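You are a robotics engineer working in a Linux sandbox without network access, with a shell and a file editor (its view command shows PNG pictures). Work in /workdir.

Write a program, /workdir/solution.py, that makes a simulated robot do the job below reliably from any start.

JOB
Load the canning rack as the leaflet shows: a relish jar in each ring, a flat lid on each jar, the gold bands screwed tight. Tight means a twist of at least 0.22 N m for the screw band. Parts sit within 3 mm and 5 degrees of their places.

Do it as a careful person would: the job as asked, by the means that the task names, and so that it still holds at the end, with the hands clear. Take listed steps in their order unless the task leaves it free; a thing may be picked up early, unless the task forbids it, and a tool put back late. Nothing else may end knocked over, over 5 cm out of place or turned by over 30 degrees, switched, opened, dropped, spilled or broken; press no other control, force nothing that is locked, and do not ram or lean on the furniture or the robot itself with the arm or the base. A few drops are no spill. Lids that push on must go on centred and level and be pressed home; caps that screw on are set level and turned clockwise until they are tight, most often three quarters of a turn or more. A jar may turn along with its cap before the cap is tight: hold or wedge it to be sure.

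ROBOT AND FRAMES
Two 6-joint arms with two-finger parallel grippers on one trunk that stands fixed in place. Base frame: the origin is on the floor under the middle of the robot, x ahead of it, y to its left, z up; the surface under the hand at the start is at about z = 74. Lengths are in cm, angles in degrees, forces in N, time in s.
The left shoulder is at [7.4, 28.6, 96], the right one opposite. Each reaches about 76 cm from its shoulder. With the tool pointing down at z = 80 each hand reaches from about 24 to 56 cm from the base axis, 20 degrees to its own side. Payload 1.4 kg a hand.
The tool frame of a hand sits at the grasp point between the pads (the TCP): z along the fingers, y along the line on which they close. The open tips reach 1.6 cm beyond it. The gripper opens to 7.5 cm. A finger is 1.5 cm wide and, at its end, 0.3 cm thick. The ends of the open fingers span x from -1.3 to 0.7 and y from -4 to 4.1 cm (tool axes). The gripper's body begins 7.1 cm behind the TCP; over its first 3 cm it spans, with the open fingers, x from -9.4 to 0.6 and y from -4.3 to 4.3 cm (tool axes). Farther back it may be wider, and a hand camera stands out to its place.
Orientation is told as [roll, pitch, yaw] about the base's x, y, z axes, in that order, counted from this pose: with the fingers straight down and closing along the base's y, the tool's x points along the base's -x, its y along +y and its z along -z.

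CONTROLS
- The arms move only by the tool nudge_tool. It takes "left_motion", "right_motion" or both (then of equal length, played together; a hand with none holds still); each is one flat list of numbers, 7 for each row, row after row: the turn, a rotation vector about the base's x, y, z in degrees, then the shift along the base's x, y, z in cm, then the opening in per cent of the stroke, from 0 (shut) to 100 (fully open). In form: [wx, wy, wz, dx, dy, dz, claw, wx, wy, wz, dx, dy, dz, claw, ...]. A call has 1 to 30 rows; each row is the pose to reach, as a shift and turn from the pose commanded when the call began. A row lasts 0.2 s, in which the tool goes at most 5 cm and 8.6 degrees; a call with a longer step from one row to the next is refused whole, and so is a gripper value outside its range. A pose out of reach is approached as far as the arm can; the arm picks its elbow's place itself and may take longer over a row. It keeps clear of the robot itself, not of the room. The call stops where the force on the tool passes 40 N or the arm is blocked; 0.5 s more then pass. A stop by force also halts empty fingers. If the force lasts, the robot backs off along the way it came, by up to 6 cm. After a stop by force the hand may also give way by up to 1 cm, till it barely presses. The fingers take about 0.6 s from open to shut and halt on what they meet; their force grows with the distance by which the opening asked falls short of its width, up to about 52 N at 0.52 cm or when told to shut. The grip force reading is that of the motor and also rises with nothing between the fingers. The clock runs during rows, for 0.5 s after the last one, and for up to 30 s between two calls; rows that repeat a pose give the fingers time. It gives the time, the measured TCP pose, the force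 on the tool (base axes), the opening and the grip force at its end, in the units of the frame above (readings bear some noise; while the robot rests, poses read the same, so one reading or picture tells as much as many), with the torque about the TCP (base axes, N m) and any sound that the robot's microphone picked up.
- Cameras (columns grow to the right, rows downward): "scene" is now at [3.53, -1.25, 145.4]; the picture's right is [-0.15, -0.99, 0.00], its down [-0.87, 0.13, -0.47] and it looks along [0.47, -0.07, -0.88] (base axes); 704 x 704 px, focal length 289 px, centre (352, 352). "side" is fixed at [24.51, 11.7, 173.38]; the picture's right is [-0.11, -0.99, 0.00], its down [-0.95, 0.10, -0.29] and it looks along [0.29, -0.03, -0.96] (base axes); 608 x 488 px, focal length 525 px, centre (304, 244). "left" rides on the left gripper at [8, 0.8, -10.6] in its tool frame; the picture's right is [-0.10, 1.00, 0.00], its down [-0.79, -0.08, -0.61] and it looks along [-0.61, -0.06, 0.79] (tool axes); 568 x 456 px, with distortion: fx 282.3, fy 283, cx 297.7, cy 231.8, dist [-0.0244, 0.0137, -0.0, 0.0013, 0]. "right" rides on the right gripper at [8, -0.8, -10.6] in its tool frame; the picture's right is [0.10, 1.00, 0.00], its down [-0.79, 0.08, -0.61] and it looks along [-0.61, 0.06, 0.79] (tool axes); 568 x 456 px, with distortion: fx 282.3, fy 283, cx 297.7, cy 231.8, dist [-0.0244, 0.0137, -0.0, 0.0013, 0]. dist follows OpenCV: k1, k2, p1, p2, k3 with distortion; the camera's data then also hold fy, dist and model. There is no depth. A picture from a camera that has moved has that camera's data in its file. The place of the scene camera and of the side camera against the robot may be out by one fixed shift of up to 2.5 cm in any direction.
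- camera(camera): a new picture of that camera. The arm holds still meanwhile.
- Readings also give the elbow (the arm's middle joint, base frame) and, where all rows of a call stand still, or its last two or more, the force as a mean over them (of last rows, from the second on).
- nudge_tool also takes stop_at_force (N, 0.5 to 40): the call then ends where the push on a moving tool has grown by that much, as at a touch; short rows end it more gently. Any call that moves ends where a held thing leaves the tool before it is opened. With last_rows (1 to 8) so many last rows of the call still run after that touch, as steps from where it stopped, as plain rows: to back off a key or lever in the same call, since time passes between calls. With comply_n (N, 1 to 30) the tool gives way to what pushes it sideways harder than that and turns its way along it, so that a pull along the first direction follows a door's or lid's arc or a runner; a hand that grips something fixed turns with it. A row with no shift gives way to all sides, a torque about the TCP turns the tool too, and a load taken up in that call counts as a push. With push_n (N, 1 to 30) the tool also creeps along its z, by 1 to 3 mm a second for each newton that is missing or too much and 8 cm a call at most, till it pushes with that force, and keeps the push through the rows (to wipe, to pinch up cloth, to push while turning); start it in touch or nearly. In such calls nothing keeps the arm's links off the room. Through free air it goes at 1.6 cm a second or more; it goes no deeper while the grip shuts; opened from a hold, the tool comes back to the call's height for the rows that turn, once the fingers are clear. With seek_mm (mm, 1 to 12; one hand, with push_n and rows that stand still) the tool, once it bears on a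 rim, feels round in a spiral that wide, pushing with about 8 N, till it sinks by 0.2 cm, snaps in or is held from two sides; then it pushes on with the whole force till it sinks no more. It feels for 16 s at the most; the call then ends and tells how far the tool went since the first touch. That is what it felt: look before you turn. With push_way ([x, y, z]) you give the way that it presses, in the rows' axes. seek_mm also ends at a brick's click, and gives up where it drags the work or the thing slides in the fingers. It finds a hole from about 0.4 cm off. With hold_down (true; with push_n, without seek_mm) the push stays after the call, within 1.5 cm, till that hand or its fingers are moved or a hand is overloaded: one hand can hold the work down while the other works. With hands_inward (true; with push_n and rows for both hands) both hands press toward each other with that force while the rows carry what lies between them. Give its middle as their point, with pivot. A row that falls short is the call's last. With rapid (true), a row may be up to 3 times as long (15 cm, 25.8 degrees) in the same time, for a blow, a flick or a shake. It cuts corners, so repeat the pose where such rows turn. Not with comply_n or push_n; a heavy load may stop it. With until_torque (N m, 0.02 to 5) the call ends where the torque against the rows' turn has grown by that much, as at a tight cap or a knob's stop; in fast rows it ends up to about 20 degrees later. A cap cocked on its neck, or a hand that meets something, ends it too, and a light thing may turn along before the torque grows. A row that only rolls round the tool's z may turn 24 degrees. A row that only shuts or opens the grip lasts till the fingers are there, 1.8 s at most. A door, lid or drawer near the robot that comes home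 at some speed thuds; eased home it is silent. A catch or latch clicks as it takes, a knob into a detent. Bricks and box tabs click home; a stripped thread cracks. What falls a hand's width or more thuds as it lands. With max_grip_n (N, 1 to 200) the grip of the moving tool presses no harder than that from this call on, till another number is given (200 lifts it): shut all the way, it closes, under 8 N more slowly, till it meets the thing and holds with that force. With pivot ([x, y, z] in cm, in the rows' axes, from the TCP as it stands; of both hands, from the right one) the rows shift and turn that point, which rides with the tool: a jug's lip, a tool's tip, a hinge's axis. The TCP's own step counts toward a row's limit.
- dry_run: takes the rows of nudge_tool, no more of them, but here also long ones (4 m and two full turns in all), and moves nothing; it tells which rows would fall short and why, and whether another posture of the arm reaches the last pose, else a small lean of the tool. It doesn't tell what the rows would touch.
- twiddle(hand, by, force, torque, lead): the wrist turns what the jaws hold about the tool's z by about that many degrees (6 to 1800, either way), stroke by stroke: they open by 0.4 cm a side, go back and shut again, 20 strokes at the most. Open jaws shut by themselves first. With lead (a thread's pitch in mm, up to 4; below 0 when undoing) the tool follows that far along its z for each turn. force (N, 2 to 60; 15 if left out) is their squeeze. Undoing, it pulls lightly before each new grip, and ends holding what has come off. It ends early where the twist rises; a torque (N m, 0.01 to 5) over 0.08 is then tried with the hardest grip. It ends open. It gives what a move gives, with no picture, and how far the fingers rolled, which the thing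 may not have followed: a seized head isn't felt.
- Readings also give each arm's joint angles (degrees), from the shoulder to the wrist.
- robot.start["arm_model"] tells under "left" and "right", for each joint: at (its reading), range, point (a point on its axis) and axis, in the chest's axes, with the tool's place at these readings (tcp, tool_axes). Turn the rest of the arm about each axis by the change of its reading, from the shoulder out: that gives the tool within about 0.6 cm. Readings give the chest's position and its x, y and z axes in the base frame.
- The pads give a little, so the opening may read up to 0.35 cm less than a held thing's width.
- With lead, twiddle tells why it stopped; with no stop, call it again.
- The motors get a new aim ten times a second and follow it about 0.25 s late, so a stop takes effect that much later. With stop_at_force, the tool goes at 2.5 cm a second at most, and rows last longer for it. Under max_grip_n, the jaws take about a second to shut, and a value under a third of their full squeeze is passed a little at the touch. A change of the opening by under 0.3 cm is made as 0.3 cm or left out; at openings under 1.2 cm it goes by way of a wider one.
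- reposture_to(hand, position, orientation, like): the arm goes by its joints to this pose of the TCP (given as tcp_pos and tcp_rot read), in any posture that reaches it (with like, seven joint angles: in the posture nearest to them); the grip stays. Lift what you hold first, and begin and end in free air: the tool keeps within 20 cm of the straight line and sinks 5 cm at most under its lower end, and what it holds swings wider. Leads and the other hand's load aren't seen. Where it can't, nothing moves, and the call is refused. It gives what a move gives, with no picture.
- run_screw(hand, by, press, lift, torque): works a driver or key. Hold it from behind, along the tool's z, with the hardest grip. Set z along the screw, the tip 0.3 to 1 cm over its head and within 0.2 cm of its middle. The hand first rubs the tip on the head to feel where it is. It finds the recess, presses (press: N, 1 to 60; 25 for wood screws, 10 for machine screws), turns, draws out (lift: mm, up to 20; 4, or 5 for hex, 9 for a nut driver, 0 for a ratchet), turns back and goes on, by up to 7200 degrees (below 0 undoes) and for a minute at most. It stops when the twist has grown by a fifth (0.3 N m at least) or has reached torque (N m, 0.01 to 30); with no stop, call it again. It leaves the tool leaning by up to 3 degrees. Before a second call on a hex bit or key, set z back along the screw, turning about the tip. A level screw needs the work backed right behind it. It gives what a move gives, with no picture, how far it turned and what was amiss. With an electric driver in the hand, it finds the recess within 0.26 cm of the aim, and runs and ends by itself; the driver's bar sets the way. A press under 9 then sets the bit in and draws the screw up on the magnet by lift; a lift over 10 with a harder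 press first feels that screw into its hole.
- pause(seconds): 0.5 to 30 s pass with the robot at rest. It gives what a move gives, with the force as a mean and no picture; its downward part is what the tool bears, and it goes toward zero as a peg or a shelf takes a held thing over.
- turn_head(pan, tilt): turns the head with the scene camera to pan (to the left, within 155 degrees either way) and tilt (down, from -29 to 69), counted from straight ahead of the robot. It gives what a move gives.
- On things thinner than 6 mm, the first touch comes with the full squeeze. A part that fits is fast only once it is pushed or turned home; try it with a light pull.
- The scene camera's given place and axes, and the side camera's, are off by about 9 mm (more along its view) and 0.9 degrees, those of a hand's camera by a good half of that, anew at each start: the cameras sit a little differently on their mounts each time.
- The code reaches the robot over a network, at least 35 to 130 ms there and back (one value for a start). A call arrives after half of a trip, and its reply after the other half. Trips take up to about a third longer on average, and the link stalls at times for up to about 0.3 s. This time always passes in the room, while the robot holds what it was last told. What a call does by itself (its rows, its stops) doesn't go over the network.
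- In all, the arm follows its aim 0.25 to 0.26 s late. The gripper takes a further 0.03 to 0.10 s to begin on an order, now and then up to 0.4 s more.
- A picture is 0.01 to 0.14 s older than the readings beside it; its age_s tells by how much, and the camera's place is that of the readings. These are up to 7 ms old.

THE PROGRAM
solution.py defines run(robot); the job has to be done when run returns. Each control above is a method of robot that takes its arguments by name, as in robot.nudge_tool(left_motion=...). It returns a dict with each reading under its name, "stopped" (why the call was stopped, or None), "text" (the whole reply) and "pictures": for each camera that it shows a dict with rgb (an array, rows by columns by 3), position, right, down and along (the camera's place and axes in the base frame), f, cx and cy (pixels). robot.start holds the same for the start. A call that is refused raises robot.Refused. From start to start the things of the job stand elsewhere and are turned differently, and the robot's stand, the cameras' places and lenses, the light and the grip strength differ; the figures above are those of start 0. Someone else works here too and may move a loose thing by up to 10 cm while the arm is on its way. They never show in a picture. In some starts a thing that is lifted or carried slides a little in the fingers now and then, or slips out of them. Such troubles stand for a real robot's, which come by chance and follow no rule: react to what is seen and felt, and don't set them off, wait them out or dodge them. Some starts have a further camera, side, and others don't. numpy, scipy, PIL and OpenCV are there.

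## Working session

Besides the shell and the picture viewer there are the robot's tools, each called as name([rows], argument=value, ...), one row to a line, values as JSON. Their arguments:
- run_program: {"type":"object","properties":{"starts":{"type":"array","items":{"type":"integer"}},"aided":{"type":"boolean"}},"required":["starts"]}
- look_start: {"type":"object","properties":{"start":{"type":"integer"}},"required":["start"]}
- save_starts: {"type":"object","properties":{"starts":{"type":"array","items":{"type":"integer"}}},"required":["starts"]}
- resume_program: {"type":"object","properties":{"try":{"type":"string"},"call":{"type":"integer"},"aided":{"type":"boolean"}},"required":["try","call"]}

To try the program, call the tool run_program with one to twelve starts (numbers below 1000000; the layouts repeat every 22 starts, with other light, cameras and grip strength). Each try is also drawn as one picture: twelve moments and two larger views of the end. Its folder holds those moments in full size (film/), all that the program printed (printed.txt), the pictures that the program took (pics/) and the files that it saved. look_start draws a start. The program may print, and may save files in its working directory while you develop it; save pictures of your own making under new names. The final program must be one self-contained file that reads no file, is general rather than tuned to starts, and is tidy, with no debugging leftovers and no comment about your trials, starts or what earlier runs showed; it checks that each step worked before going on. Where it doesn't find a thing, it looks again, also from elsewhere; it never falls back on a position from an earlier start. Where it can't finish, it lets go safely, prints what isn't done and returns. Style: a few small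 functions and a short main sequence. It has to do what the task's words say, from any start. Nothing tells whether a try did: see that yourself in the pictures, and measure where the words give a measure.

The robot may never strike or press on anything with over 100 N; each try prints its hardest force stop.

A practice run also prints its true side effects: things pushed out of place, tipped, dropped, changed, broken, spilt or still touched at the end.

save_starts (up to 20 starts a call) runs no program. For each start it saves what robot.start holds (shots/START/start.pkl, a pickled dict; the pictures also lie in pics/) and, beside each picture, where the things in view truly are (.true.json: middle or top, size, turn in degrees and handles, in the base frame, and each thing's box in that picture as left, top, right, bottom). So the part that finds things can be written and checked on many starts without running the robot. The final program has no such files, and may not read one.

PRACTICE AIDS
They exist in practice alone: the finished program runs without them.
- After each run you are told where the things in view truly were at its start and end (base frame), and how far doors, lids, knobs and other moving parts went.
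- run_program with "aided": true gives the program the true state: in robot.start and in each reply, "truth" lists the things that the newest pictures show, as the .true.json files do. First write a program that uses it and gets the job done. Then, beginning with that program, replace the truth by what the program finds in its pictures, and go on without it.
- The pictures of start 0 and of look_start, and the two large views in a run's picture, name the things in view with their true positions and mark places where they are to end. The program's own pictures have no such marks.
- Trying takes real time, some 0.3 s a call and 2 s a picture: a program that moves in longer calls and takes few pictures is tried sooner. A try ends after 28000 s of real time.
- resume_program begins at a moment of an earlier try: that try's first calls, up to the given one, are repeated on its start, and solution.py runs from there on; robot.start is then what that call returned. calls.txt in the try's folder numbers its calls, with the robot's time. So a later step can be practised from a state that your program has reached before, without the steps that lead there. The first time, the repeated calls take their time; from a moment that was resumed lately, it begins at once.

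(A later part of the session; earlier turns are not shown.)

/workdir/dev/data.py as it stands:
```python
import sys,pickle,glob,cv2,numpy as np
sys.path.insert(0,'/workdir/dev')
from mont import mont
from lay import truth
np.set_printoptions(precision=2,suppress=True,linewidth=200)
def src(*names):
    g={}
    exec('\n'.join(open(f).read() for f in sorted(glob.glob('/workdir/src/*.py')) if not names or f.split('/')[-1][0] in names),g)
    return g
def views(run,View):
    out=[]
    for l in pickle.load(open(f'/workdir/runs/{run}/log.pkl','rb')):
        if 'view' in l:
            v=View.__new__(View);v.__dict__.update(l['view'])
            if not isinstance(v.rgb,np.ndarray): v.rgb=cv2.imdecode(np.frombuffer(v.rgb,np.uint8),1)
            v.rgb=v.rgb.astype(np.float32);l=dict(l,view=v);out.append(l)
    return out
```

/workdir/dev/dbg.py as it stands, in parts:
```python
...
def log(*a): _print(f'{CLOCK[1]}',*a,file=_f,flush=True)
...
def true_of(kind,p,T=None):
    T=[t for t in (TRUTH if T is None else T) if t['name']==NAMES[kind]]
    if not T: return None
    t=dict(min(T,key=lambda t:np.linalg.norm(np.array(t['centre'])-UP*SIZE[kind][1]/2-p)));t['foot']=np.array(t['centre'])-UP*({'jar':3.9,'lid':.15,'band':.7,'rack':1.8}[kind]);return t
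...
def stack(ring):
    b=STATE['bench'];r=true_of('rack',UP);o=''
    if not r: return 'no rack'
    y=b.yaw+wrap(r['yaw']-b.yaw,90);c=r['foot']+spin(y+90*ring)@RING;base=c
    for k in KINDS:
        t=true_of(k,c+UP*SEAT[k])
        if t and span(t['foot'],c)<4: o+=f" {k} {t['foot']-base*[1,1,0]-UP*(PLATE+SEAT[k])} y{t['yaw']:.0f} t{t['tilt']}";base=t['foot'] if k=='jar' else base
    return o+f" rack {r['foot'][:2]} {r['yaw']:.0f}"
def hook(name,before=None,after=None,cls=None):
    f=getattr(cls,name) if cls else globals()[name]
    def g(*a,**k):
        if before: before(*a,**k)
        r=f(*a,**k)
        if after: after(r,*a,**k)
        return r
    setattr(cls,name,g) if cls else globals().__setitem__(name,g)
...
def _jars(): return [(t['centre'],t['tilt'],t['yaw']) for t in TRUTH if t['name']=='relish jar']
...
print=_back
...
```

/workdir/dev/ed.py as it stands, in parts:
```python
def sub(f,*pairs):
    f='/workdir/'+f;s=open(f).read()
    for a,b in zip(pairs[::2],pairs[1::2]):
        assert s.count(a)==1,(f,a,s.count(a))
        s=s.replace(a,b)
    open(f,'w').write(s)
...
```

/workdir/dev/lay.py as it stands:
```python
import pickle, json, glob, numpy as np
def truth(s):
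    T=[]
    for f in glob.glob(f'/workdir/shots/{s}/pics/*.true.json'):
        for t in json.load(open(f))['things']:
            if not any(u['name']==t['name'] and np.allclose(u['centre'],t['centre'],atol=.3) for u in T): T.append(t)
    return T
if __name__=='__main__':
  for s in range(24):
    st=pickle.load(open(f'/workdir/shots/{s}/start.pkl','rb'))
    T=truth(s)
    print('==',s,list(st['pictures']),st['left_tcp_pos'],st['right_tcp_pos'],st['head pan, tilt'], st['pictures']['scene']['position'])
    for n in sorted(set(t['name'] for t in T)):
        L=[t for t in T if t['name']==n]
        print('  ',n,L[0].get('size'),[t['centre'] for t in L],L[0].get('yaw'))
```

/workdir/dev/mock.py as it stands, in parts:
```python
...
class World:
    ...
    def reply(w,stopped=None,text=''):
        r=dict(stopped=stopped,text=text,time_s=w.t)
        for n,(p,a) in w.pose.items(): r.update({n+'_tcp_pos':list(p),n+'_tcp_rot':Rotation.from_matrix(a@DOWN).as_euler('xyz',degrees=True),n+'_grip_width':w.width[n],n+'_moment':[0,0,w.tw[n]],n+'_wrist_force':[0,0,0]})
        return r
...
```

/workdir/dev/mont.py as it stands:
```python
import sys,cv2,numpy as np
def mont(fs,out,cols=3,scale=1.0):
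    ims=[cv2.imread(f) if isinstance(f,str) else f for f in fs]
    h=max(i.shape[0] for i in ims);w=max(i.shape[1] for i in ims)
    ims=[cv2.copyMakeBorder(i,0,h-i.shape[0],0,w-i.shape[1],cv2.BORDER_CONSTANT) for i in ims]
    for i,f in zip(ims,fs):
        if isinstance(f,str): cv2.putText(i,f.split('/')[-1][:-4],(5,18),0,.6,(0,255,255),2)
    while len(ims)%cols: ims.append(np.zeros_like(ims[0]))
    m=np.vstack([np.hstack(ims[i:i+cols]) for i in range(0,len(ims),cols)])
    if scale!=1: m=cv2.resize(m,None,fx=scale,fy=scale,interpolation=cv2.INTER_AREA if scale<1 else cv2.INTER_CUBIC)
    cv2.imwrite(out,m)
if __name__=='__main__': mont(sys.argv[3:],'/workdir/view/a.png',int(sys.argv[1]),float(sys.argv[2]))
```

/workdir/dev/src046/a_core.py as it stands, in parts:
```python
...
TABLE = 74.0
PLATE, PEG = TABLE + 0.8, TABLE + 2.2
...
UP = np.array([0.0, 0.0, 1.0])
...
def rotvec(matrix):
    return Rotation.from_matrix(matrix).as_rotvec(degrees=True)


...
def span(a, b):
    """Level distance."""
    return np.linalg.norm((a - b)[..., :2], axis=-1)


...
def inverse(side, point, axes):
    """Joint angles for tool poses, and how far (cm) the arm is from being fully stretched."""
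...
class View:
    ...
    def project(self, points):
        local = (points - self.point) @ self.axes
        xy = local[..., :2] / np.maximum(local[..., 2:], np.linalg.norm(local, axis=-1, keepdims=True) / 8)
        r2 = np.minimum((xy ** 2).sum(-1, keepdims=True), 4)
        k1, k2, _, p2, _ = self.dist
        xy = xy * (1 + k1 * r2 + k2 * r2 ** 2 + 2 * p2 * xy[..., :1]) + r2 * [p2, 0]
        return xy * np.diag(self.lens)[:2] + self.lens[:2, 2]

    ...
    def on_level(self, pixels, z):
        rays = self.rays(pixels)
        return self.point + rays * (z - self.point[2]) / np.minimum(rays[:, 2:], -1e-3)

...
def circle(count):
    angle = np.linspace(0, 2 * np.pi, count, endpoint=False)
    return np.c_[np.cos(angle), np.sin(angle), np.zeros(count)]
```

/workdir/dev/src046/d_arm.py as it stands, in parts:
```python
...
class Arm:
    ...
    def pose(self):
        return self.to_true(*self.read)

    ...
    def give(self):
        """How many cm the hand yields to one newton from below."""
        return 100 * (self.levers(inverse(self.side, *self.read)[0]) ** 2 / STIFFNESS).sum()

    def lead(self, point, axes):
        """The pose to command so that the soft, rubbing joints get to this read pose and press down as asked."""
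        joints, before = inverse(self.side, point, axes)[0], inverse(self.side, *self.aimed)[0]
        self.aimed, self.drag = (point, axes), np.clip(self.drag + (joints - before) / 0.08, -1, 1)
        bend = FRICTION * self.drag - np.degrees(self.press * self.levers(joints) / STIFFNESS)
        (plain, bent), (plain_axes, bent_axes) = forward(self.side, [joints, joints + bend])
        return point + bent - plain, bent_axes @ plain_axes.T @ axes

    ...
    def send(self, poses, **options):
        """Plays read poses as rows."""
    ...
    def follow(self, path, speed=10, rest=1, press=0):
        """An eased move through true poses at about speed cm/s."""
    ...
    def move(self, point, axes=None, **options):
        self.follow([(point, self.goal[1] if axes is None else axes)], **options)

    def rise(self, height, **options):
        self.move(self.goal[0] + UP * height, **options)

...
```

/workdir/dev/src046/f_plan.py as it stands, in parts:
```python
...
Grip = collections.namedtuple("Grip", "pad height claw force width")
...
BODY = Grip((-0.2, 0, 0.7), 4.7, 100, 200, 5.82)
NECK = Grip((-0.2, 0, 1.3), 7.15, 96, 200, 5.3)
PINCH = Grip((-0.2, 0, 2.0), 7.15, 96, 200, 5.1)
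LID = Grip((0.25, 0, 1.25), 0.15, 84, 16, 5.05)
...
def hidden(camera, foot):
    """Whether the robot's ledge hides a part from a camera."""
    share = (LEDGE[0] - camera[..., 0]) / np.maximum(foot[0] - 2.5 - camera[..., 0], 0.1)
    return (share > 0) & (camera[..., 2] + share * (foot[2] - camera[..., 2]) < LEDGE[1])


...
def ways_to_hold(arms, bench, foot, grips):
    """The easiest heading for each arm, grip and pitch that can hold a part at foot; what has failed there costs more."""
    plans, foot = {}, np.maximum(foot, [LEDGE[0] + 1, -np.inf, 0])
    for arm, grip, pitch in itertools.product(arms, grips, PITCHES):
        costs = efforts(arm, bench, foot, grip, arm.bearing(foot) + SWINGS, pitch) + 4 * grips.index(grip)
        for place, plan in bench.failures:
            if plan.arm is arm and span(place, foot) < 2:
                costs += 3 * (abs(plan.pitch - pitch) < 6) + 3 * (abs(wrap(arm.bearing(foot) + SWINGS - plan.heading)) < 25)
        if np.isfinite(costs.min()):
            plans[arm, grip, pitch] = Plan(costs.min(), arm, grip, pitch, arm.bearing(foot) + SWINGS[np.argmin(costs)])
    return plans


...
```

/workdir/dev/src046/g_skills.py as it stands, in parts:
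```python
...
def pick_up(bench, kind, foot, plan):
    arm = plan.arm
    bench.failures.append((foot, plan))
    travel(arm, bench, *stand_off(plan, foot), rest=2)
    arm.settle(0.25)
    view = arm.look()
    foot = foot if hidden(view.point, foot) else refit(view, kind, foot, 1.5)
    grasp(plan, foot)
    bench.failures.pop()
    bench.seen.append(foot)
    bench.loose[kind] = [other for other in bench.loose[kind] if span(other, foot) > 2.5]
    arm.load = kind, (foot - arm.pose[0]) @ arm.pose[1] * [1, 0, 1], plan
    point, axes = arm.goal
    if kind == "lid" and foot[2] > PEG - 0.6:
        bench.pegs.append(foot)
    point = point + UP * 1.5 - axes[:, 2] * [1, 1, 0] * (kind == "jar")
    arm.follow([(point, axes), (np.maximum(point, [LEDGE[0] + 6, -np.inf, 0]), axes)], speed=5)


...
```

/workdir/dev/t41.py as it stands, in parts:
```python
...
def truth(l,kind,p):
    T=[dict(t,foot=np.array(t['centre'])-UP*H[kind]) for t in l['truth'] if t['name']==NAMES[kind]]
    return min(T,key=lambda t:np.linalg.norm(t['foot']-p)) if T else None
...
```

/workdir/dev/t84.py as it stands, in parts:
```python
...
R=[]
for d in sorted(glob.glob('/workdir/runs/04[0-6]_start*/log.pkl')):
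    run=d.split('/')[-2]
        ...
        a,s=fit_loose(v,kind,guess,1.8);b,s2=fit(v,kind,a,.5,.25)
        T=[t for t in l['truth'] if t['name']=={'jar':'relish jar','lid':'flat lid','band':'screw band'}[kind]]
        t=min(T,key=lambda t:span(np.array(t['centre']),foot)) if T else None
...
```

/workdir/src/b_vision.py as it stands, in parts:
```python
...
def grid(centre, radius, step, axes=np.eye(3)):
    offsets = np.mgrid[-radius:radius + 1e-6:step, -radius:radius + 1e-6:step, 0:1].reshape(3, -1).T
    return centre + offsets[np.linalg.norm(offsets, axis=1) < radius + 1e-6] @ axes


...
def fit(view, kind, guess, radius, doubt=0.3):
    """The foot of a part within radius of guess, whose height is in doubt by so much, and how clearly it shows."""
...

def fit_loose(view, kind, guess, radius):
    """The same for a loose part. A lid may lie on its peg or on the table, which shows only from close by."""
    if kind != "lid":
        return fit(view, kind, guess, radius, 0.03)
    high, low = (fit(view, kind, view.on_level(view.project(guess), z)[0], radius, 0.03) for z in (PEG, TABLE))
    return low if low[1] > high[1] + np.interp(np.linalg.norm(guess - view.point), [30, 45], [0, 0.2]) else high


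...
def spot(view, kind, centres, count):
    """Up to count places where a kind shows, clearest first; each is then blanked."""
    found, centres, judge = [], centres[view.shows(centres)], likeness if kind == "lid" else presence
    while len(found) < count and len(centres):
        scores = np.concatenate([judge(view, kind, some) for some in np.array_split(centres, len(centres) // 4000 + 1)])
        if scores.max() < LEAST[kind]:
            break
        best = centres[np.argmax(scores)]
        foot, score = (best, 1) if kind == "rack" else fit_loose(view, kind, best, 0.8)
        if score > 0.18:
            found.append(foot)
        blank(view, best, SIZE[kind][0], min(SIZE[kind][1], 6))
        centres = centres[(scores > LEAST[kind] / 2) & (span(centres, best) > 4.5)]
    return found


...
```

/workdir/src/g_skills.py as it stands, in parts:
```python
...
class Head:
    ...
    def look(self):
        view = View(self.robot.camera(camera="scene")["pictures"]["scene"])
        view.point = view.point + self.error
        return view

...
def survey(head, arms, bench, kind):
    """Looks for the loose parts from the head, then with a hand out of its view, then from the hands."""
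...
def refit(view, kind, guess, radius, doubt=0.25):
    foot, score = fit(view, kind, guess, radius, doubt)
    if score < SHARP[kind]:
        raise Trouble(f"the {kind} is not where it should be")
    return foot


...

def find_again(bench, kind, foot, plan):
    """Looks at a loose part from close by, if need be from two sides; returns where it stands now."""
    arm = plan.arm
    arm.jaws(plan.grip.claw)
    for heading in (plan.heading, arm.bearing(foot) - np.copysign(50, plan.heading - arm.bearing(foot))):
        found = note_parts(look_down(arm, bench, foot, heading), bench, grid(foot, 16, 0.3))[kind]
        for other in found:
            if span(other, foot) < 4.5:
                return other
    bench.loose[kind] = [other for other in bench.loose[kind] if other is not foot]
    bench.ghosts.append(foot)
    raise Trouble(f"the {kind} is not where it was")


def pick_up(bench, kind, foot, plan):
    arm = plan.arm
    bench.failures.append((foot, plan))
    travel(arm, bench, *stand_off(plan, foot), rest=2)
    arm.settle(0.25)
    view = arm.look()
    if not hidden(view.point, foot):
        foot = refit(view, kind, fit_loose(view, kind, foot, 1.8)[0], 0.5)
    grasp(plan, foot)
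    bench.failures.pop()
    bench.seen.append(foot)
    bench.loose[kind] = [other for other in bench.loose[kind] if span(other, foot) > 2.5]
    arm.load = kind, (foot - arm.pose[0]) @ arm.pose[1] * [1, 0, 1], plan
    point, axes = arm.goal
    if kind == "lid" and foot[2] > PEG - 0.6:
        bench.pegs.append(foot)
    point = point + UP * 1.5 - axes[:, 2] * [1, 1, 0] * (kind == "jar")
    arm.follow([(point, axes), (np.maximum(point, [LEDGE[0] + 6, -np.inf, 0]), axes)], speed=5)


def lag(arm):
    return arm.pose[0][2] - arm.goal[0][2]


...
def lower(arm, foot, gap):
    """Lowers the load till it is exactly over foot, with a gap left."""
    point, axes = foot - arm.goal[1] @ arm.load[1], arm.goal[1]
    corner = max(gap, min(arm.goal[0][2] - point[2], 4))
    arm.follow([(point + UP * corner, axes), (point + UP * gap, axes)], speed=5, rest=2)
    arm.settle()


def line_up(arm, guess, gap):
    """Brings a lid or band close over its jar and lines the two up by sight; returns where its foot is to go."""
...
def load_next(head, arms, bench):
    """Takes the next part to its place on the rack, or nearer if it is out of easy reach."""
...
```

```bash
cd /workdir; python3 - <<'E'
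import sys;sys.path.insert(0,'dev')
from data import *
for s in (12,34):
    print(s,[t['centre'] for t in truth(s) if t['name']=='relish jar'])
for r in ('046_start100','042_start56'):
    L=pickle.load(open(f'runs/{r}/lags.pkl','rb'))
    for l in L:
        if l[2][0]>70: print(r,l[0],l[1],'goal',l[2],'miss',l[3],'trim',l[4],l[5],l[6])
E
sed -n 84,92p runs/046_start100/calls.txt | cut -c1-300; grep -a "^8[3-9]\|^90" runs/046_start100/out.txt | cut -c1-250; cat /tmp/t84a.txt /tmp/t84b.txt
```

```text
12 [[61.5, 34.8, 77.9], [53.8, 30.8, 77.9], [58.9, 21.1, 77.9], [80.3, 13.3, 77.9]]
34 [[61.5, 34.8, 77.9], [53.8, 30.8, 77.9], [58.9, 21.1, 77.9], [80.3, 13.3, 77.9]]
046_start100 left None goal [74.19 15.91 83.4 ] miss [-0.27 -0.15  0.05] trim [0. 0. 0. 0. 0. 0.] {'speed': 18, 'rest': 2} [-2.2, -0.6, 0.6]
046_start100 left None goal [78.27 14.93 81.83] miss [-0.07  0.14 -0.62] trim [ 0.19  0.11 -0.03 -0.1  -0.28  0.12] {'speed': 4, 'rest': 2} [-8.4, 1.4, 0.1]
046_start100 left None goal [78.3  14.88 81.96] miss [-0.08  0.06 -0.27] trim [0. 0. 0. 0. 0. 0.] {} [-3.3, 0.5, 0.1]
042_start56 left None goal [74.97 15.88 82.75] miss [-0.05 -0.05 -0.  ] trim [0. 0. 0. 0. 0. 0.] {'speed': 18, 'rest': 2} [-3.6, 0.3, 1.5]
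042_start56 left None goal [78.91 14.93 81.71] miss [-0.02 -0.06  0.01] trim [0. 0. 0. 0. 0. 0.] {'speed': 4, 'rest': 2} [-5.1, 1.5, 0.0]
042_start56 left jar goal [77.98 15.13 83.21] miss [-0.08 -0.16 -0.48] trim [0. 0. 0. 0. 0. 0.] {'speed': 5} [4.5, -0.6, -3.2]
84 175.2 s nudge_tool
85 175.4 s camera
86 178.2 s nudge_tool
87 179.3 s nudge_tool
88 180.4 s nudge_tool
89 181.4 s nudge_tool
90 183.6 s nudge_tool
91 184.7 s nudge_tool
92 185.7 s nudge_tool
85    fit#23 jar moved [-0.01 -0.14  0.12] s0.34 err [-0.15  1.24  0.12] t0
90 TROUBLE the left hand has no proper hold (width 0.0 cm) @ ['work', 'load_next', 'pick_up', 'grasp', 'shut']
042_start44 110 band guess [60.22 -7.16 74.01] old [59.72 -7.06 74.49] 0.46 new [60.02 -6.74 74.26] 0.42 true z 74.0
042_start50 25 jar guess [74.82 10.91 73.99] old [75.02 11.18 73.77] 0.49 new [76.51 10.53 73.81] 0.37 true z 74.0
042_start56 27 jar guess [80.43 14.76 74.  ] old [80.19 14.67 74.34] 0.32 new [81.5  14.26 73.89] 0.31 true z 74.0
042_start58 62 lid guess [47.03 -5.53 74.  ] old [47.05 -5.52 73.95] 0.62 new [47.06 -5.53 73.95] 0.62 true z 74.05
043_start66 23 jar guess [77.07 12.21 73.99] old [77.31 11.86 73.69] 0.48 new [78.5  11.29 73.75] 0.4 true z 74.0
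043_start72 20 jar guess [69.3  -5.76 74.  ] old [69.6  -5.94 73.58] 0.55 new [70.16 -5.42 73.57] 0.42 true z 74.0
043_start76 25 jar guess [79.88 23.79 74.  ] old [79.69 23.68 74.25] 0.4 new [79.85 23.65 74.27] 0.35 true z 74.0
043_start76 61 band guess [ 49.59 -19.8   74.  ] old [ 50.08 -20.61  74.18] 0.2 new [ 51.28 -20.69  73.71] 0.21 true z 74.0
043_start80 72 lid guess [38.76 -4.8  74.  ] old [38.8  -4.86 73.64] 0.64 new [38.8  -4.86 73.64] 0.64 true z 74.05
046_start106 48 lid guess [ 54.04 -13.27  76.2 ] old [ 53.58 -12.1   75.74] 0.48 new [ 56.18 -15.34  73.92] 0.78 true z 74.05
046_start106 52 lid guess [ 54.71 -13.39  76.2 ] old [ 54.91 -11.81  75.86] 0.41 new [ 55.18 -10.93  75.85] 0.45 true z 74.05
046_start106 56 lid guess [ 53.85 -14.04  76.2 ] old [ 52.6  -14.09  75.75] 0.45 new [ 56.17 -15.44  73.91] 0.76 true z 74.05
046_start106 60 lid guess [ 54.17 -13.77  76.2 ] old [ 53.41 -12.64  75.85] 0.41 new [ 56.29 -15.39  73.87] 0.76 true z 74.05
046_start106 64 lid guess [ 54.64 -13.51  76.2 ] old [ 54.78 -11.71  75.92] 0.41 new [ 55.17 -11.04  75.83] 0.45 true z 74.05
046_start106 68 lid guess [ 53.84 -14.    76.2 ] old [ 52.31 -13.68  75.89] 0.46 new [ 56.24 -15.48  73.91] 0.75 true z 74.05
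046_start106 72 lid guess [ 54.2  -13.73  76.2 ] old [ 53.44 -12.71  75.81] 0.42 new [ 53.16 -11.51  76.01] 0.47 true z 74.05
046_start106 76 lid guess [ 54.7 -13.4  76.2] old [ 54.82 -11.6   75.92] 0.4 new [ 55.15 -10.84  75.84] 0.46 true z 74.05
046_start94 61 lid guess [ 47.73 -16.57  74.01] old [ 47.75 -16.63  73.97] 0.82 new [ 47.74 -16.63  73.97] 0.82 true z 74.05
171 [0.   0.06 4.47]
042_start59 20 jar guess [74.04 14.62 74.  ] old [74.44 14.52 73.67] 0.43 new [76.09 14.35 73.8 ] 0.4 true z 74.0
042_start59 25 jar guess [71.66 -6.81 74.  ] old [71.98 -6.88 73.67] 0.47 new [71.88 -6.99 73.66] 0.47 true z 74.0
042_start65 22 jar guess [49.35 53.86 74.01] old [49.37 53.07 74.43] 0.55 new [49.39 53.44 74.3 ] 0.42 true z 74.0
042_start65 25 jar guess [38.07 54.72 74.01] old [38.33 54.09 74.35] 0.55 new [38.43 55.21 74.14] 0.39 true z 74.0
043_start71 50 lid guess [ 51.93 -21.08  74.01] old [ 51.86 -21.13  73.97] 0.86 new [ 51.86 -21.13  73.97] 0.86 true z 74.05
043_start83 50 lid guess [32.01  4.8  74.  ] old [32.08  4.62 74.07] 0.84 new [32.08  4.62 74.07] 0.84 true z 74.05
043_start85 56 lid guess [33.82  3.26 73.99] old [33.9   3.17 73.96] 0.96 new [33.89  3.17 73.96] 0.96 true z 74.05
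046_start107 50 lid guess [33.88  4.78 74.  ] old [33.98  4.65 74.  ] 0.88 new [33.98  4.65 74.  ] 0.88 true z 74.05
117 [0.   0.01 1.02]
```

```bash
cd /workdir/dev; python3 - <<'E'
from ed import *
sub('src/g_skills.py',
'''    if not hidden(view.point, foot):
        foot = refit(view, kind, fit_loose(view, kind, foot, 1.8)[0], 0.5)
''','''    foot = foot if hidden(view.point, foot) else refit(view, kind, foot, 1.5)
''')
sub('src/b_vision.py',
'''def fit_loose(view, kind, guess, radius):
    """The same for a loose part. A lid may lie on its peg or on the table, which shows only from close by."""
    if kind != "lid":
        return fit(view, kind, guess, radius, 0.03)
    high, low = (fit(view, kind, view.on_level(view.project(guess), z)[0], radius, 0.03) for z in (PEG, TABLE))
''','''def fit_lid(view, guess):
    """The same for a loose lid. It may lie on its peg or on the table, which shows only from close by."""
    high, low = (fit(view, "lid", view.on_level(view.project(guess), z)[0], 0.8, 0.03) for z in (PEG, TABLE))
''',
'else fit_loose(view, kind, best, 0.8)','else fit_lid(view, best) if kind == "lid" else fit(view, kind, best, 0.8, 0.03)')
E
cat > t85.py <<'E'
from data import *
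globals().update(src())
n=bad=0
for d in sorted(glob.glob('/workdir/runs/04[0-6]_start*/log.pkl')):
    run=d.split('/')[-2]
    if int(run[-1])%2!=int(sys.argv[1]): continue
    for i,l in enumerate(views(run,View)):
        if l['tag'] not in('find_again',): continue
        v=l['view']
        old=[f for f in l['fits'] if f[0]=='lid']
        for f in old:
            T=[np.array(t['centre']) for t in l['truth'] if t['name']=='flat lid' and t['centre'][2]<78 and t['tilt']<5]
            if not T: continue
            c=min(T,key=lambda t:span(t,f[4]))
            if span(c,f[4])>5: continue
            r=spot(v,'lid',grid(v.on_level(v.project(f[4]),PEG)[0],2.5,.3),1);n+=1
            if not r or (r[0][2]>75)!=(c[2]>75): bad+=1;print(run,i,'old',f[4],round(f[5],2),'new',r,'true',c,'range',np.linalg.norm(c-v.point).round(),flush=True)
print(n,bad)
E
(python3 t85.py 0 > /tmp/t85a.txt 2>&1 &) ; (python3 t85.py 1 > /tmp/t85b.txt 2>&1 &) ; sleep 1; grep -a "bench " ../runs/046*/out.txt | cut -c1-200
```

```text
../runs/046_start100/out.txt:28 bench [44.09  5.48 74.8 ] 59 head [-2.01  1.13  0.  ] (array([44.3,  4.9, 74.8]), 58.0)
../runs/046_start102/out.txt:28 bench [54.88  5.72 74.8 ] 90 head [1.58 0.47 0.  ] (array([53.3,  5.5, 74.8]), -90.0)
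../runs/046_start106/out.txt:28 bench [49.28 17.43 74.8 ] 94 head [0.48 0.03 0.  ] (array([49.6, 16.7, 74.8]), -87.0)
../runs/046_start107/out.txt:28 bench [48.48 -3.96 74.8 ] 46 head [-0.32  2.94  0.  ] (array([48.1, -5.4, 74.8]), -136.0)
../runs/046_start94/out.txt:28 bench [47.81 -0.37 74.8 ] 61 head [-1.44  0.23  0.  ] (array([47.6, -1.7, 74.8]), -121.0)
../runs/046_start95/out.txt:28 bench [40.78 34.12 74.8 ] 88 head [ 2.78 -2.18  0.  ] (array([38.5, 35. , 74.8]), -90.0)
../runs/046_start98/out.txt:28 bench [54.09  3.51 74.8 ] 36 head [-0.11 -0.84  0.  ] (array([54.2,  3.5, 74.8]), -144.0)
```

```bash
cd /workdir/dev; python3 - <<'E'
from ed import *
sub('src/f_plan.py',
'NECK = Grip((-0.2, 0, 1.3), 7.15, 96, 200, 5.3)','NECK = Grip((0.2, 0, 1.2), 7.3, 96, 200, 5.2)',
'PINCH = Grip((-0.2, 0, 2.0), 7.15, 96, 200, 5.1)','PINCH = Grip((0.2, 0, 1.6), 7.3, 96, 200, 5.1)',
'+ 4 * grips.index(grip)','+ 4 * grips.index(grip) ** 2')
E
cat > x5.py <<'E'

_work=work;_sb=start_band
def work(head,arms,b):
    r=true_of('rack',UP)['foot']
    if span(r,np.array([44.3,4.9,0]))<.5:
        STATE['far']=1
        if not b.loose['jar']: survey(head,arms,b,'jar')
        b.loose['jar']=[max(b.loose['jar'],key=lambda f:f[0])];b.held=[0,4,4,4]
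        load_next(head,arms,b);log(_jars());raise SystemError('done')
    if 'set' not in STATE:
        STATE['set']=1;ring={38:2,53:2,48:1,47:0}[int(r[0])];b.held=[4]*4;b.held[ring]=0
    while 1: load_next(head,arms,b)
def _far(r,a,*x,**k):
    if STATE.get('far') and a.goal[0][0]>70: log('   far',a.pose[0]-a.goal[0],rotvec(a.pose[1]@a.goal[1].T),'slack',inverse(a.side,*a.read)[1].round(2),a.reply[a.name+'_wrist_force'],a.trim[:3],_jars()[-1:])
hook('send',after=_far,cls=Arm)
hook('approach',after=lambda r,p,f:STATE.get('far') and p.arm.look())
hook('grasp',after=lambda r,p,f:STATE.get('far') and p.arm.look())
def _fr(arm,radius,press):
    point,axes=arm.goal
    arm.follow([(point+step*radius,axes) for step in [*circle(12),circle(12)[0],0]],speed=max(1,2*radius),rest=2,press=press)
def sA(arm,P):
    for r in np.arange(.06,1,.12):
        _fr(arm,r,P);yield r
def sB(arm,P):
    for r in np.arange(.06,.8,.1):
        _fr(arm,r,P*.5);arm.move(arm.goal[0],rest=2,press=P);yield r
def sC(arm,P):
    point,axes=arm.goal
    for r,n in((0,1),(.16,6),(.32,12),(.48,16)):
        for s in circle(n)*r:
            arm.follow([(arm.goal[0]+UP*.3,axes),(point+s+UP*.3,axes)],speed=4);arm.move(point+s,speed=4,rest=2,press=P);yield r
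def sD(arm,P):
    point,axes=arm.aimed
    for r,n in((0,1),(.15,6),(.3,12),(.45,15),(.6,15)):
        rows=[]
        for s in circle(n)*r:
            for share in(.1,.1,1,1):
                arm.press=P*share;rows.append(arm.lead(point+s,axes))
        arm.send(rows+[arm.lead(point,axes)]*2);yield r
def start_band(arm,guess):
    for off in circle(4)*.22:
        for s in(sA,sB,sC,sD):
            foot=line_up(arm,guess,1.75)+off;lower(arm,foot,1.75);t=CLOCK[0];st=stack(STATE['ring'])
            arm.move(foot+UP*1.25-arm.goal[1]@arm.load[1],speed=1.5);ok=0;lags=[]
            for r in s(arm,.95/arm.give()):
                lags.append(round(lag(arm),2))
                if lag(arm)<-.45: ok=1;break
            log('EXP',s.__name__,'ok' if ok else 'FAIL',f'r{r:.2f} t{CLOCK[0]-t:.0f}',st.split('lid')[1].split('rack')[0],'=>',stack(STATE['ring']).split('lid')[1].split('rack')[0],np.array(lags[-9:]))
            arm.rise(.8,speed=2)
    raise SystemError('done')
E
cd ..; sh dev/build.sh dev/x5.py; python3 dev/lint.py; cat /tmp/t85a.txt /tmp/t85b.txt
```

```text
1783 solution.py
unused ['run']
Arm unused []
Bench unused []
View unused []
Head unused []
long []
042_start56 37 old [19.09 -8.42 74.  ] 0.38 new [] true [19.8 -9.6 76.4] range 20.0
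043_start72 29 old [24.2  -9.97 73.99] 0.45 new [] true [ 24.7 -10.3  76.4] range 18.0
043_start72 40 old [ 18.64 -14.19  74.  ] 0.43 new [] true [ 18.5 -16.2  76.4] range 20.0
046_start94 29 old [ 25.13 -10.38  74.  ] 0.5 new [] true [ 24.7 -10.3  76.4] range 20.0
118 4
043_start83 32 old [ 18.71 -10.19  76.2 ] 0.62 new [] true [ 18.9 -10.2  76.4] range 20.0
043_start85 29 old [ 33.93 -17.88  74.  ] 0.43 new [] true [ 32.2 -19.2  76.4] range 20.0
74 2
```

run_program(starts=[100,56,95,102,107,94], aided=true)

```text
start 100: the program ran to its end; ended at 126 s after 59 calls; force stops 0; side effects: none; picture: runs/047_start100/film.png
truly, at the start (base frame, cm): canning rack middle [44.3, 4.9, 76.6], turned 58.0 degrees; relish jar middle [61.5, 34.8, 77.9], turned 116.0 degrees; flat lid middle [25.9, -3.5, 76.4], turned -135.0 degrees; relish jar middle [53.8, 30.8, 77.9], turned -46.0 degrees; flat lid middle [19.8, -9.6, 76.4], turned -135.0 degrees; relish jar middle [58.9, 21.1, 77.9], turned -83.0 degrees; flat lid middle [31.8, -9.5, 76.4], turned -135.0 degrees; relish jar middle [80.3, 13.3, 77.9], turned -71.0 degrees; flat lid middle [25.7, -15.6, 76.4], turned -135.0 degrees; screw band middle [39.4, -16.6, 74.7], turned -137.0 degrees; screw band middle [30.6, -27.5, 74.7], turned -80.0 degrees; screw band middle [52.2, -21.6, 74.7], turned -44.0 degrees; screw band middle [56.3, -32.7, 74.7], turned -115.0 degrees; peg board middle [25.8, -9.6, 75.1], turned -135.0 degrees; white pizza box lid flap middle [18.1, -27.9, 74.1], turned to 0.0 degrees (shut 90.0, open 0.0); white pizza box right lid wing middle [17.9, -42.3, 74.1], turned to 0.0 degrees (shut 90.0, open 0.0)
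truly, at the end (base frame, cm): canning rack middle [44.3, 4.9, 76.6], turned 58.0 degrees; relish jar middle [61.5, 34.8, 77.9], turned 116.0 degrees; flat lid middle [25.9, -3.5, 76.4], turned -135.0 degrees; relish jar middle [53.8, 30.8, 77.9], turned -46.0 degrees; flat lid middle [19.8, -9.6, 76.4], turned -135.0 degrees; relish jar middle [42.9, 11.2, 78.7], turned -83.0 degrees; flat lid middle [31.8, -9.5, 76.4], turned -135.0 degrees; relish jar middle [80.3, 13.3, 77.9], turned -71.0 degrees; flat lid middle [25.7, -15.6, 76.4], turned -135.0 degrees; screw band middle [39.4, -16.6, 74.7], turned -137.0 degrees; screw band middle [30.6, -27.5, 74.7], turned -80.0 degrees; screw band middle [52.2, -21.6, 74.7], turned -44.0 degrees; screw band middle [56.3, -32.7, 74.7], turned -115.0 degrees; peg board middle [25.8, -9.6, 75.1], turned -135.0 degrees; white pizza box lid flap middle [18.1, -27.9, 74.1], turned to 0.0 degrees (shut 90.0, open 0.0); white pizza box right lid wing middle [17.9, -42.3, 74.1], turned to 0.0 degrees (shut 90.0, open 0.0)
truly, parts that move: white pizza box lid flap turns from 90 (shut) to 0 (open) degrees: 0 at the start, 0 to 0 on the way, 0 at the end; white pizza box right lid wing turns from 90 (shut) to 0 (open) degrees: 0 at the start, 0 to 0 on the way, 0 at the end; white pizza box lid turns from 90 (shut) to 0 (open) degrees: 0 at the start, 0 to 0 on the way, 0 at the end

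start 56: the program ran to its end; ended at 125 s after 62 calls; force stops 0; side effects: none; picture: runs/047_start56/film.png
truly, at the start (base frame, cm): canning rack middle [44.3, 4.9, 76.6], turned 58.0 degrees; relish jar middle [61.5, 34.8, 77.9], turned 116.0 degrees; flat lid middle [25.9, -3.5, 76.4], turned -135.0 degrees; relish jar middle [53.8, 30.8, 77.9], turned -46.0 degrees; flat lid middle [19.8, -9.6, 76.4], turned -135.0 degrees; relish jar middle [58.9, 21.1, 77.9], turned -83.0 degrees; flat lid middle [31.8, -9.5, 76.4], turned -135.0 degrees; relish jar middle [80.3, 13.3, 77.9], turned -71.0 degrees; flat lid middle [25.7, -15.6, 76.4], turned -135.0 degrees; screw band middle [39.4, -16.6, 74.7], turned -137.0 degrees; screw band middle [30.6, -27.5, 74.7], turned -80.0 degrees; screw band middle [52.2, -21.6, 74.7], turned -44.0 degrees; screw band middle [56.3, -32.7, 74.7], turned -115.0 degrees; peg board middle [25.8, -9.6, 75.1], turned -135.0 degrees; white pizza box lid flap middle [18.1, -27.9, 74.1], turned to 0.0 degrees (shut 90.0, open 0.0); white pizza box lid middle [10.6, -35.4, 74.1], turned to 0.0 degrees (shut 90.0, open 0.0)
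truly, at the end (base frame, cm): canning rack middle [44.3, 4.9, 76.6], turned 58.0 degrees; relish jar middle [61.5, 34.8, 77.9], turned 116.0 degrees; flat lid middle [25.9, -3.5, 76.4], turned -135.0 degrees; relish jar middle [53.8, 30.8, 77.9], turned -46.0 degrees; flat lid middle [19.8, -9.6, 76.4], turned -135.0 degrees; relish jar middle [42.9, 11.2, 78.7], turned -84.0 degrees; flat lid middle [31.8, -9.5, 76.4], turned -135.0 degrees; relish jar middle [80.3, 13.3, 77.9], turned -71.0 degrees; flat lid middle [25.7, -15.6, 76.4], turned -135.0 degrees; screw band middle [39.4, -16.6, 74.7], turned -137.0 degrees; screw band middle [30.6, -27.5, 74.7], turned -80.0 degrees; screw band middle [52.2, -21.6, 74.7], turned -44.0 degrees; screw band middle [56.3, -32.7, 74.7], turned -115.0 degrees; peg board middle [25.8, -9.6, 75.1], turned -135.0 degrees; white pizza box lid flap middle [18.1, -27.9, 74.1], turned to 0.0 degrees (shut 90.0, open 0.0); white pizza box right lid wing middle [17.9, -42.3, 74.1], turned to 0.0 degrees (shut 90.0, open 0.0)
truly, parts that move: white pizza box lid flap turns from 90 (shut) to 0 (open) degrees: 0 at the start, 0 to 0 on the way, 0 at the end; white pizza box lid turns from 90 (shut) to 0 (open) degrees: 0 at the start, 0 to 0 on the way, 0 at the end; white pizza box right lid wing turns from 90 (shut) to 0 (open) degrees: 0 at the start, 0 to 0 on the way, 0 at the end

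start 95: the program ran to its end; ended at 826 s after 449 calls; force stops 0; side effects: cn band1 is still touched; picture: runs/047_start95/film.png
truly, at the start (base frame, cm): canning rack middle [38.5, 35.0, 76.6], turned -90.0 degrees; relish jar middle [29.0, 68.9, 77.9], turned 149.0 degrees; flat lid middle [25.0, 16.4, 76.4], turned -98.0 degrees; relish jar middle [50.0, 54.5, 77.9], turned 26.0 degrees; flat lid middle [23.9, 7.9, 76.4], turned -98.0 degrees; relish jar middle [47.7, 66.3, 77.9], turned -29.0 degrees; flat lid middle [33.4, 15.3, 76.4], turned -98.0 degrees; relish jar middle [22.0, 44.0, 77.9], turned 96.0 degrees; flat lid middle [32.2, 6.7, 76.4], turned -98.0 degrees; screw band middle [54.7, 32.9, 74.7], turned 20.0 degrees; screw band middle [45.1, 2.1, 74.7], turned -110.0 degrees; screw band middle [58.9, 1.8, 74.7], turned -75.0 degrees; screw band middle [43.2, 12.9, 74.7], turned 70.0 degrees; peg board middle [28.6, 11.6, 75.1], turned -98.0 degrees; white pizza box lid flap middle [37.5, -6.9, 74.1], turned to 0.0 degrees (shut 90.0, open 0.0); white pizza box left lid wing middle [27.4, -17.2, 74.1], turned to 0.0 degrees (shut 90.0, open 0.0)
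truly, at the end (base frame, cm): canning rack middle [38.4, 35.0, 76.6], turned -90.0 degrees; relish jar middle [29.0, 68.9, 77.9], turned 149.0 degrees; flat lid middle [25.0, 16.4, 76.4], turned -98.0 degrees; relish jar middle [50.0, 54.5, 77.9], turned 26.0 degrees; flat lid middle [23.9, 7.9, 76.4], turned -98.0 degrees; relish jar middle [47.7, 66.3, 77.9], turned -29.0 degrees; flat lid middle [33.4, 15.3, 76.4], turned -98.0 degrees; relish jar middle [42.9, 30.1, 78.7], turned 73.0 degrees; flat lid middle [42.9, 30.0, 82.6], turned 11.0 degrees; screw band middle [43.1, 30.0, 84.1], turned 13.0 degrees; screw band middle [45.1, 2.1, 74.7], turned -110.0 degrees; screw band middle [58.9, 1.8, 74.7], turned -75.0 degrees; screw band middle [43.2, 12.9, 74.7], turned 70.0 degrees; peg board middle [28.6, 11.6, 75.1], turned -98.0 degrees; white pizza box left side middle [26.4, -40.2, 74.1], turned to 0.0 degrees (shut 90.0, open 0.0); white pizza box left back ear middle [26.5, -28.6, 74.1], turned to 0.0 degrees (shut 90.0, open 0.0)
truly, parts that move: white pizza box lid flap turns from 90 (shut) to 0 (open) degrees: 0 at the start, 0 to 0 on the way, 0 at the end; white pizza box left lid wing turns from 90 (shut) to 0 (open) degrees: 0 at the start, 0 to 0 on the way, 0 at the end; white pizza box left back ear turns from 90 (shut) to 0 (open) degrees: 0 at the start, 0 to 0 on the way, 0 at the end; white pizza box left side turns from 90 (shut) to 0 (open) degrees: 0 at the start, 0 to 0 on the way, 0 at the end; white pizza box back wall turns from 90 (shut) to 0 (open) degrees: -0 at the start, -0 to -0 on the way, -0 at the end; white pizza box lid turns from 90 (shut) to 0 (open) degrees: 0 at the start, 0 to 0 on the way, 0 at the end; white pizza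 box right lid wing turns from 90 (shut) to 0 (open) degrees: 0 at the start, 0 to 0 on the way, 0 at the end

start 102: the program ran to its end; ended at 970 s after 595 calls; force stops 0; side effects: cn band3 is still touched; picture: runs/047_start102/film.png
truly, at the start (base frame, cm): canning rack middle [53.3, 5.5, 76.6], turned -90.0 degrees; relish jar middle [32.0, 10.2, 77.9], turned 21.0 degrees; flat lid middle [28.7, -17.4, 76.4], turned -80.0 degrees; relish jar middle [36.6, 34.3, 77.9], turned 100.0 degrees; flat lid middle [30.2, -25.8, 76.4], turned -80.0 degrees; relish jar middle [50.9, 35.7, 77.9], turned -11.0 degrees; flat lid middle [37.0, -15.9, 76.4], turned -80.0 degrees; relish jar middle [54.3, 23.6, 77.9], turned 87.0 degrees; flat lid middle [38.5, -24.4, 76.4], turned -80.0 degrees; screw band middle [47.8, -11.3, 74.7], turned -97.0 degrees; screw band middle [34.9, -4.5, 74.7], turned 26.0 degrees; screw band middle [59.4, -30.3, 74.7], turned -46.0 degrees; screw band middle [49.3, -23.3, 74.7], turned -12.0 degrees; peg board middle [33.6, -20.9, 75.1], turned -80.0 degrees; white pizza box lid flap middle [42.5, -36.9, 74.1], turned to 0.0 degrees (shut 90.0, open 0.0); white pizza box left lid wing middle [32.4, -47.2, 74.1], turned to 0.0 degrees (shut 90.0, open 0.0)
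truly, at the end (base frame, cm): canning rack middle [48.2, 4.6, 76.6], turned -89.0 degrees; relish jar middle [53.3, -0.2, 78.7], turned -8.0 degrees; flat lid middle [28.7, -17.4, 76.4], turned -80.0 degrees; relish jar middle [36.6, 34.3, 77.9], turned 100.0 degrees; flat lid middle [55.2, 1.0, 82.8], turned 34.0 degrees; relish jar middle [50.9, 35.7, 77.9], turned -11.0 degrees; flat lid middle [37.0, -15.9, 76.4], turned -80.0 degrees; relish jar middle [54.3, 23.6, 77.9], turned 87.0 degrees; flat lid middle [38.5, -24.4, 76.4], turned -80.0 degrees; screw band middle [47.8, -11.3, 74.7], turned -97.0 degrees; screw band middle [34.9, -4.5, 74.7], turned 26.0 degrees; screw band middle [53.2, -0.8, 83.9], turned 35.0 degrees; screw band middle [49.3, -23.3, 74.7], turned -12.0 degrees; canning leaflet middle [77.4, 7.1, 87.3], turned -90.0 degrees; peg board middle [33.6, -20.9, 75.1], turned -80.0 degrees; white pizza box lid flap middle [42.5, -36.9, 74.1], turned to 0.0 degrees (shut 90.0, open 0.0)
truly, parts that move: white pizza box lid flap turns from 90 (shut) to 0 (open) degrees: 0 at the start, 0 to 0 on the way, 0 at the end; white pizza box left lid wing turns from 90 (shut) to 0 (open) degrees: 0 at the start, 0 to 0 on the way, 0 at the end; white pizza box right lid wing turns from 90 (shut) to 0 (open) degrees: 0 at the start, 0 to 0 on the way, 0 at the end; white pizza box lid turns from 90 (shut) to 0 (open) degrees: 0 at the start, 0 to 0 on the way, 0 at the end

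start 107: the program ran to its end; ended at 712 s after 409 calls; force stops 0; side effects: cn band3 is still touched; picture: runs/047_start107/film.png
truly, at the start (base frame, cm): canning rack middle [48.1, -5.4, 76.6], turned -136.0 degrees; relish jar middle [71.5, 14.8, 77.9], turned -1.0 degrees; flat lid middle [27.8, -12.1, 76.4], turned -148.0 degrees; relish jar middle [61.5, 22.4, 77.9], turned 25.0 degrees; flat lid middle [20.4, -16.6, 76.4], turned -148.0 degrees; relish jar middle [63.5, 3.8, 77.9], turned -120.0 degrees; flat lid middle [32.2, -19.2, 76.4], turned -148.0 degrees; relish jar middle [50.1, 15.9, 77.9], turned 136.0 degrees; flat lid middle [24.9, -23.8, 76.4], turned -148.0 degrees; screw band middle [40.1, 9.8, 74.7], turned 65.0 degrees; screw band middle [48.2, -43.7, 74.7], turned -30.0 degrees; screw band middle [40.8, -25.8, 74.7], turned 1.0 degrees; screw band middle [38.8, -39.2, 74.7], turned 26.0 degrees; peg board middle [26.3, -17.9, 75.1], turned -148.0 degrees; white pizza box lid flap middle [18.1, -35.0, 74.1], turned to 0.0 degrees (shut 90.0, open 0.0); white pizza box lid middle [10.6, -42.5, 74.1], turned to 0.0 degrees (shut 90.0, open 0.0)
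truly, at the end (base frame, cm): canning rack middle [48.0, -5.4, 76.6], turned -136.0 degrees; relish jar middle [71.5, 14.8, 77.9], turned -1.0 degrees; flat lid middle [27.8, -12.1, 76.4], turned -148.0 degrees; relish jar middle [61.5, 22.4, 77.9], turned 25.0 degrees; flat lid middle [20.4, -16.6, 76.4], turned -148.0 degrees; relish jar middle [63.5, 3.8, 77.9], turned -120.0 degrees; flat lid middle [41.1, -5.5, 82.6], turned -110.0 degrees; relish jar middle [41.1, -5.6, 78.7], turned 105.0 degrees; flat lid middle [24.9, -23.8, 76.4], turned -148.0 degrees; screw band middle [40.1, 9.8, 74.7], turned 65.0 degrees; screw band middle [41.0, -5.7, 84.1], turned 92.0 degrees; screw band middle [38.8, -39.2, 74.7], turned 26.0 degrees; peg board middle [26.3, -17.9, 75.1], turned -148.0 degrees; canning leaflet middle [71.1, -24.0, 87.3], turned -133.0 degrees; white pizza box lid flap middle [18.1, -35.0, 74.1], turned to 0.0 degrees (shut 90.0, open 0.0)
truly, parts that move: white pizza box lid flap turns from 90 (shut) to 0 (open) degrees: 0 at the start, 0 to 0 on the way, 0 at the end; white pizza box lid turns from 90 (shut) to 0 (open) degrees: 0 at the start, 0 to 0 on the way, 0 at the end

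start 94: the program ran to its end; ended at 1062 s after 620 calls; force stops 0; side effects: cn band2 is still touched; picture: runs/047_start94/film.png
truly, at the start (base frame, cm): canning rack middle [47.6, -1.7, 76.6], turned -121.0 degrees; relish jar middle [60.5, 25.1, 77.9], turned -138.0 degrees; flat lid middle [24.7, -10.3, 76.4], turned -137.0 degrees; relish jar middle [69.2, -7.7, 77.9], turned 34.0 degrees; flat lid middle [18.5, -16.2, 76.4], turned -137.0 degrees; relish jar middle [61.2, 13.2, 77.9], turned -50.0 degrees; flat lid middle [30.5, -16.4, 76.4], turned -137.0 degrees; relish jar middle [75.1, 9.0, 77.9], turned 69.0 degrees; flat lid middle [24.2, -22.3, 76.4], turned -137.0 degrees; screw band middle [42.7, -25.7, 74.7], turned -125.0 degrees; screw band middle [28.2, -31.2, 74.7], turned -142.0 degrees; screw band middle [61.3, -15.7, 74.7], turned -48.0 degrees; screw band middle [43.4, -45.6, 74.7], turned -112.0 degrees; peg board middle [24.5, -16.3, 75.1], turned -137.0 degrees; white pizza box lid flap middle [18.1, -35.0, 74.1], turned to 0.0 degrees (shut 90.0, open 0.0); white pizza box lid middle [10.6, -42.5, 74.1], turned to 0.0 degrees (shut 90.0, open 0.0)
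truly, at the end (base frame, cm): canning rack middle [47.6, -1.7, 76.6], turned -120.0 degrees; relish jar middle [60.5, 25.1, 77.9], turned -138.0 degrees; flat lid middle [24.7, -10.3, 76.4], turned -137.0 degrees; relish jar middle [69.2, -7.7, 77.9], turned 34.0 degrees; flat lid middle [18.5, -16.2, 76.4], turned -137.0 degrees; relish jar middle [45.9, 5.0, 78.7], turned -71.0 degrees; flat lid middle [30.5, -16.4, 76.4], turned -137.0 degrees; relish jar middle [75.1, 9.0, 77.9], turned 69.0 degrees; flat lid middle [45.8, 5.0, 82.6], turned -68.0 degrees; screw band middle [42.7, -25.7, 74.7], turned -125.0 degrees; screw band middle [46.1, 4.7, 84.3], turned 24.0 degrees; screw band middle [61.3, -15.7, 74.7], turned -48.0 degrees; peg board middle [24.5, -16.3, 75.1], turned -137.0 degrees; canning leaflet middle [75.6, -24.6, 87.3], turned -137.0 degrees
truly, parts that move: white pizza box lid flap turns from 90 (shut) to 0 (open) degrees: 0 at the start, 0 to 0 on the way, 0 at the end; white pizza box lid turns from 90 (shut) to 0 (open) degrees: 0 at the start, 0 to 0 on the way, 0 at the end; white pizza box right lid wing turns from 90 (shut) to 0 (open) degrees: 0 at the start, 0 to 0 on the way, 0 at the end
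```

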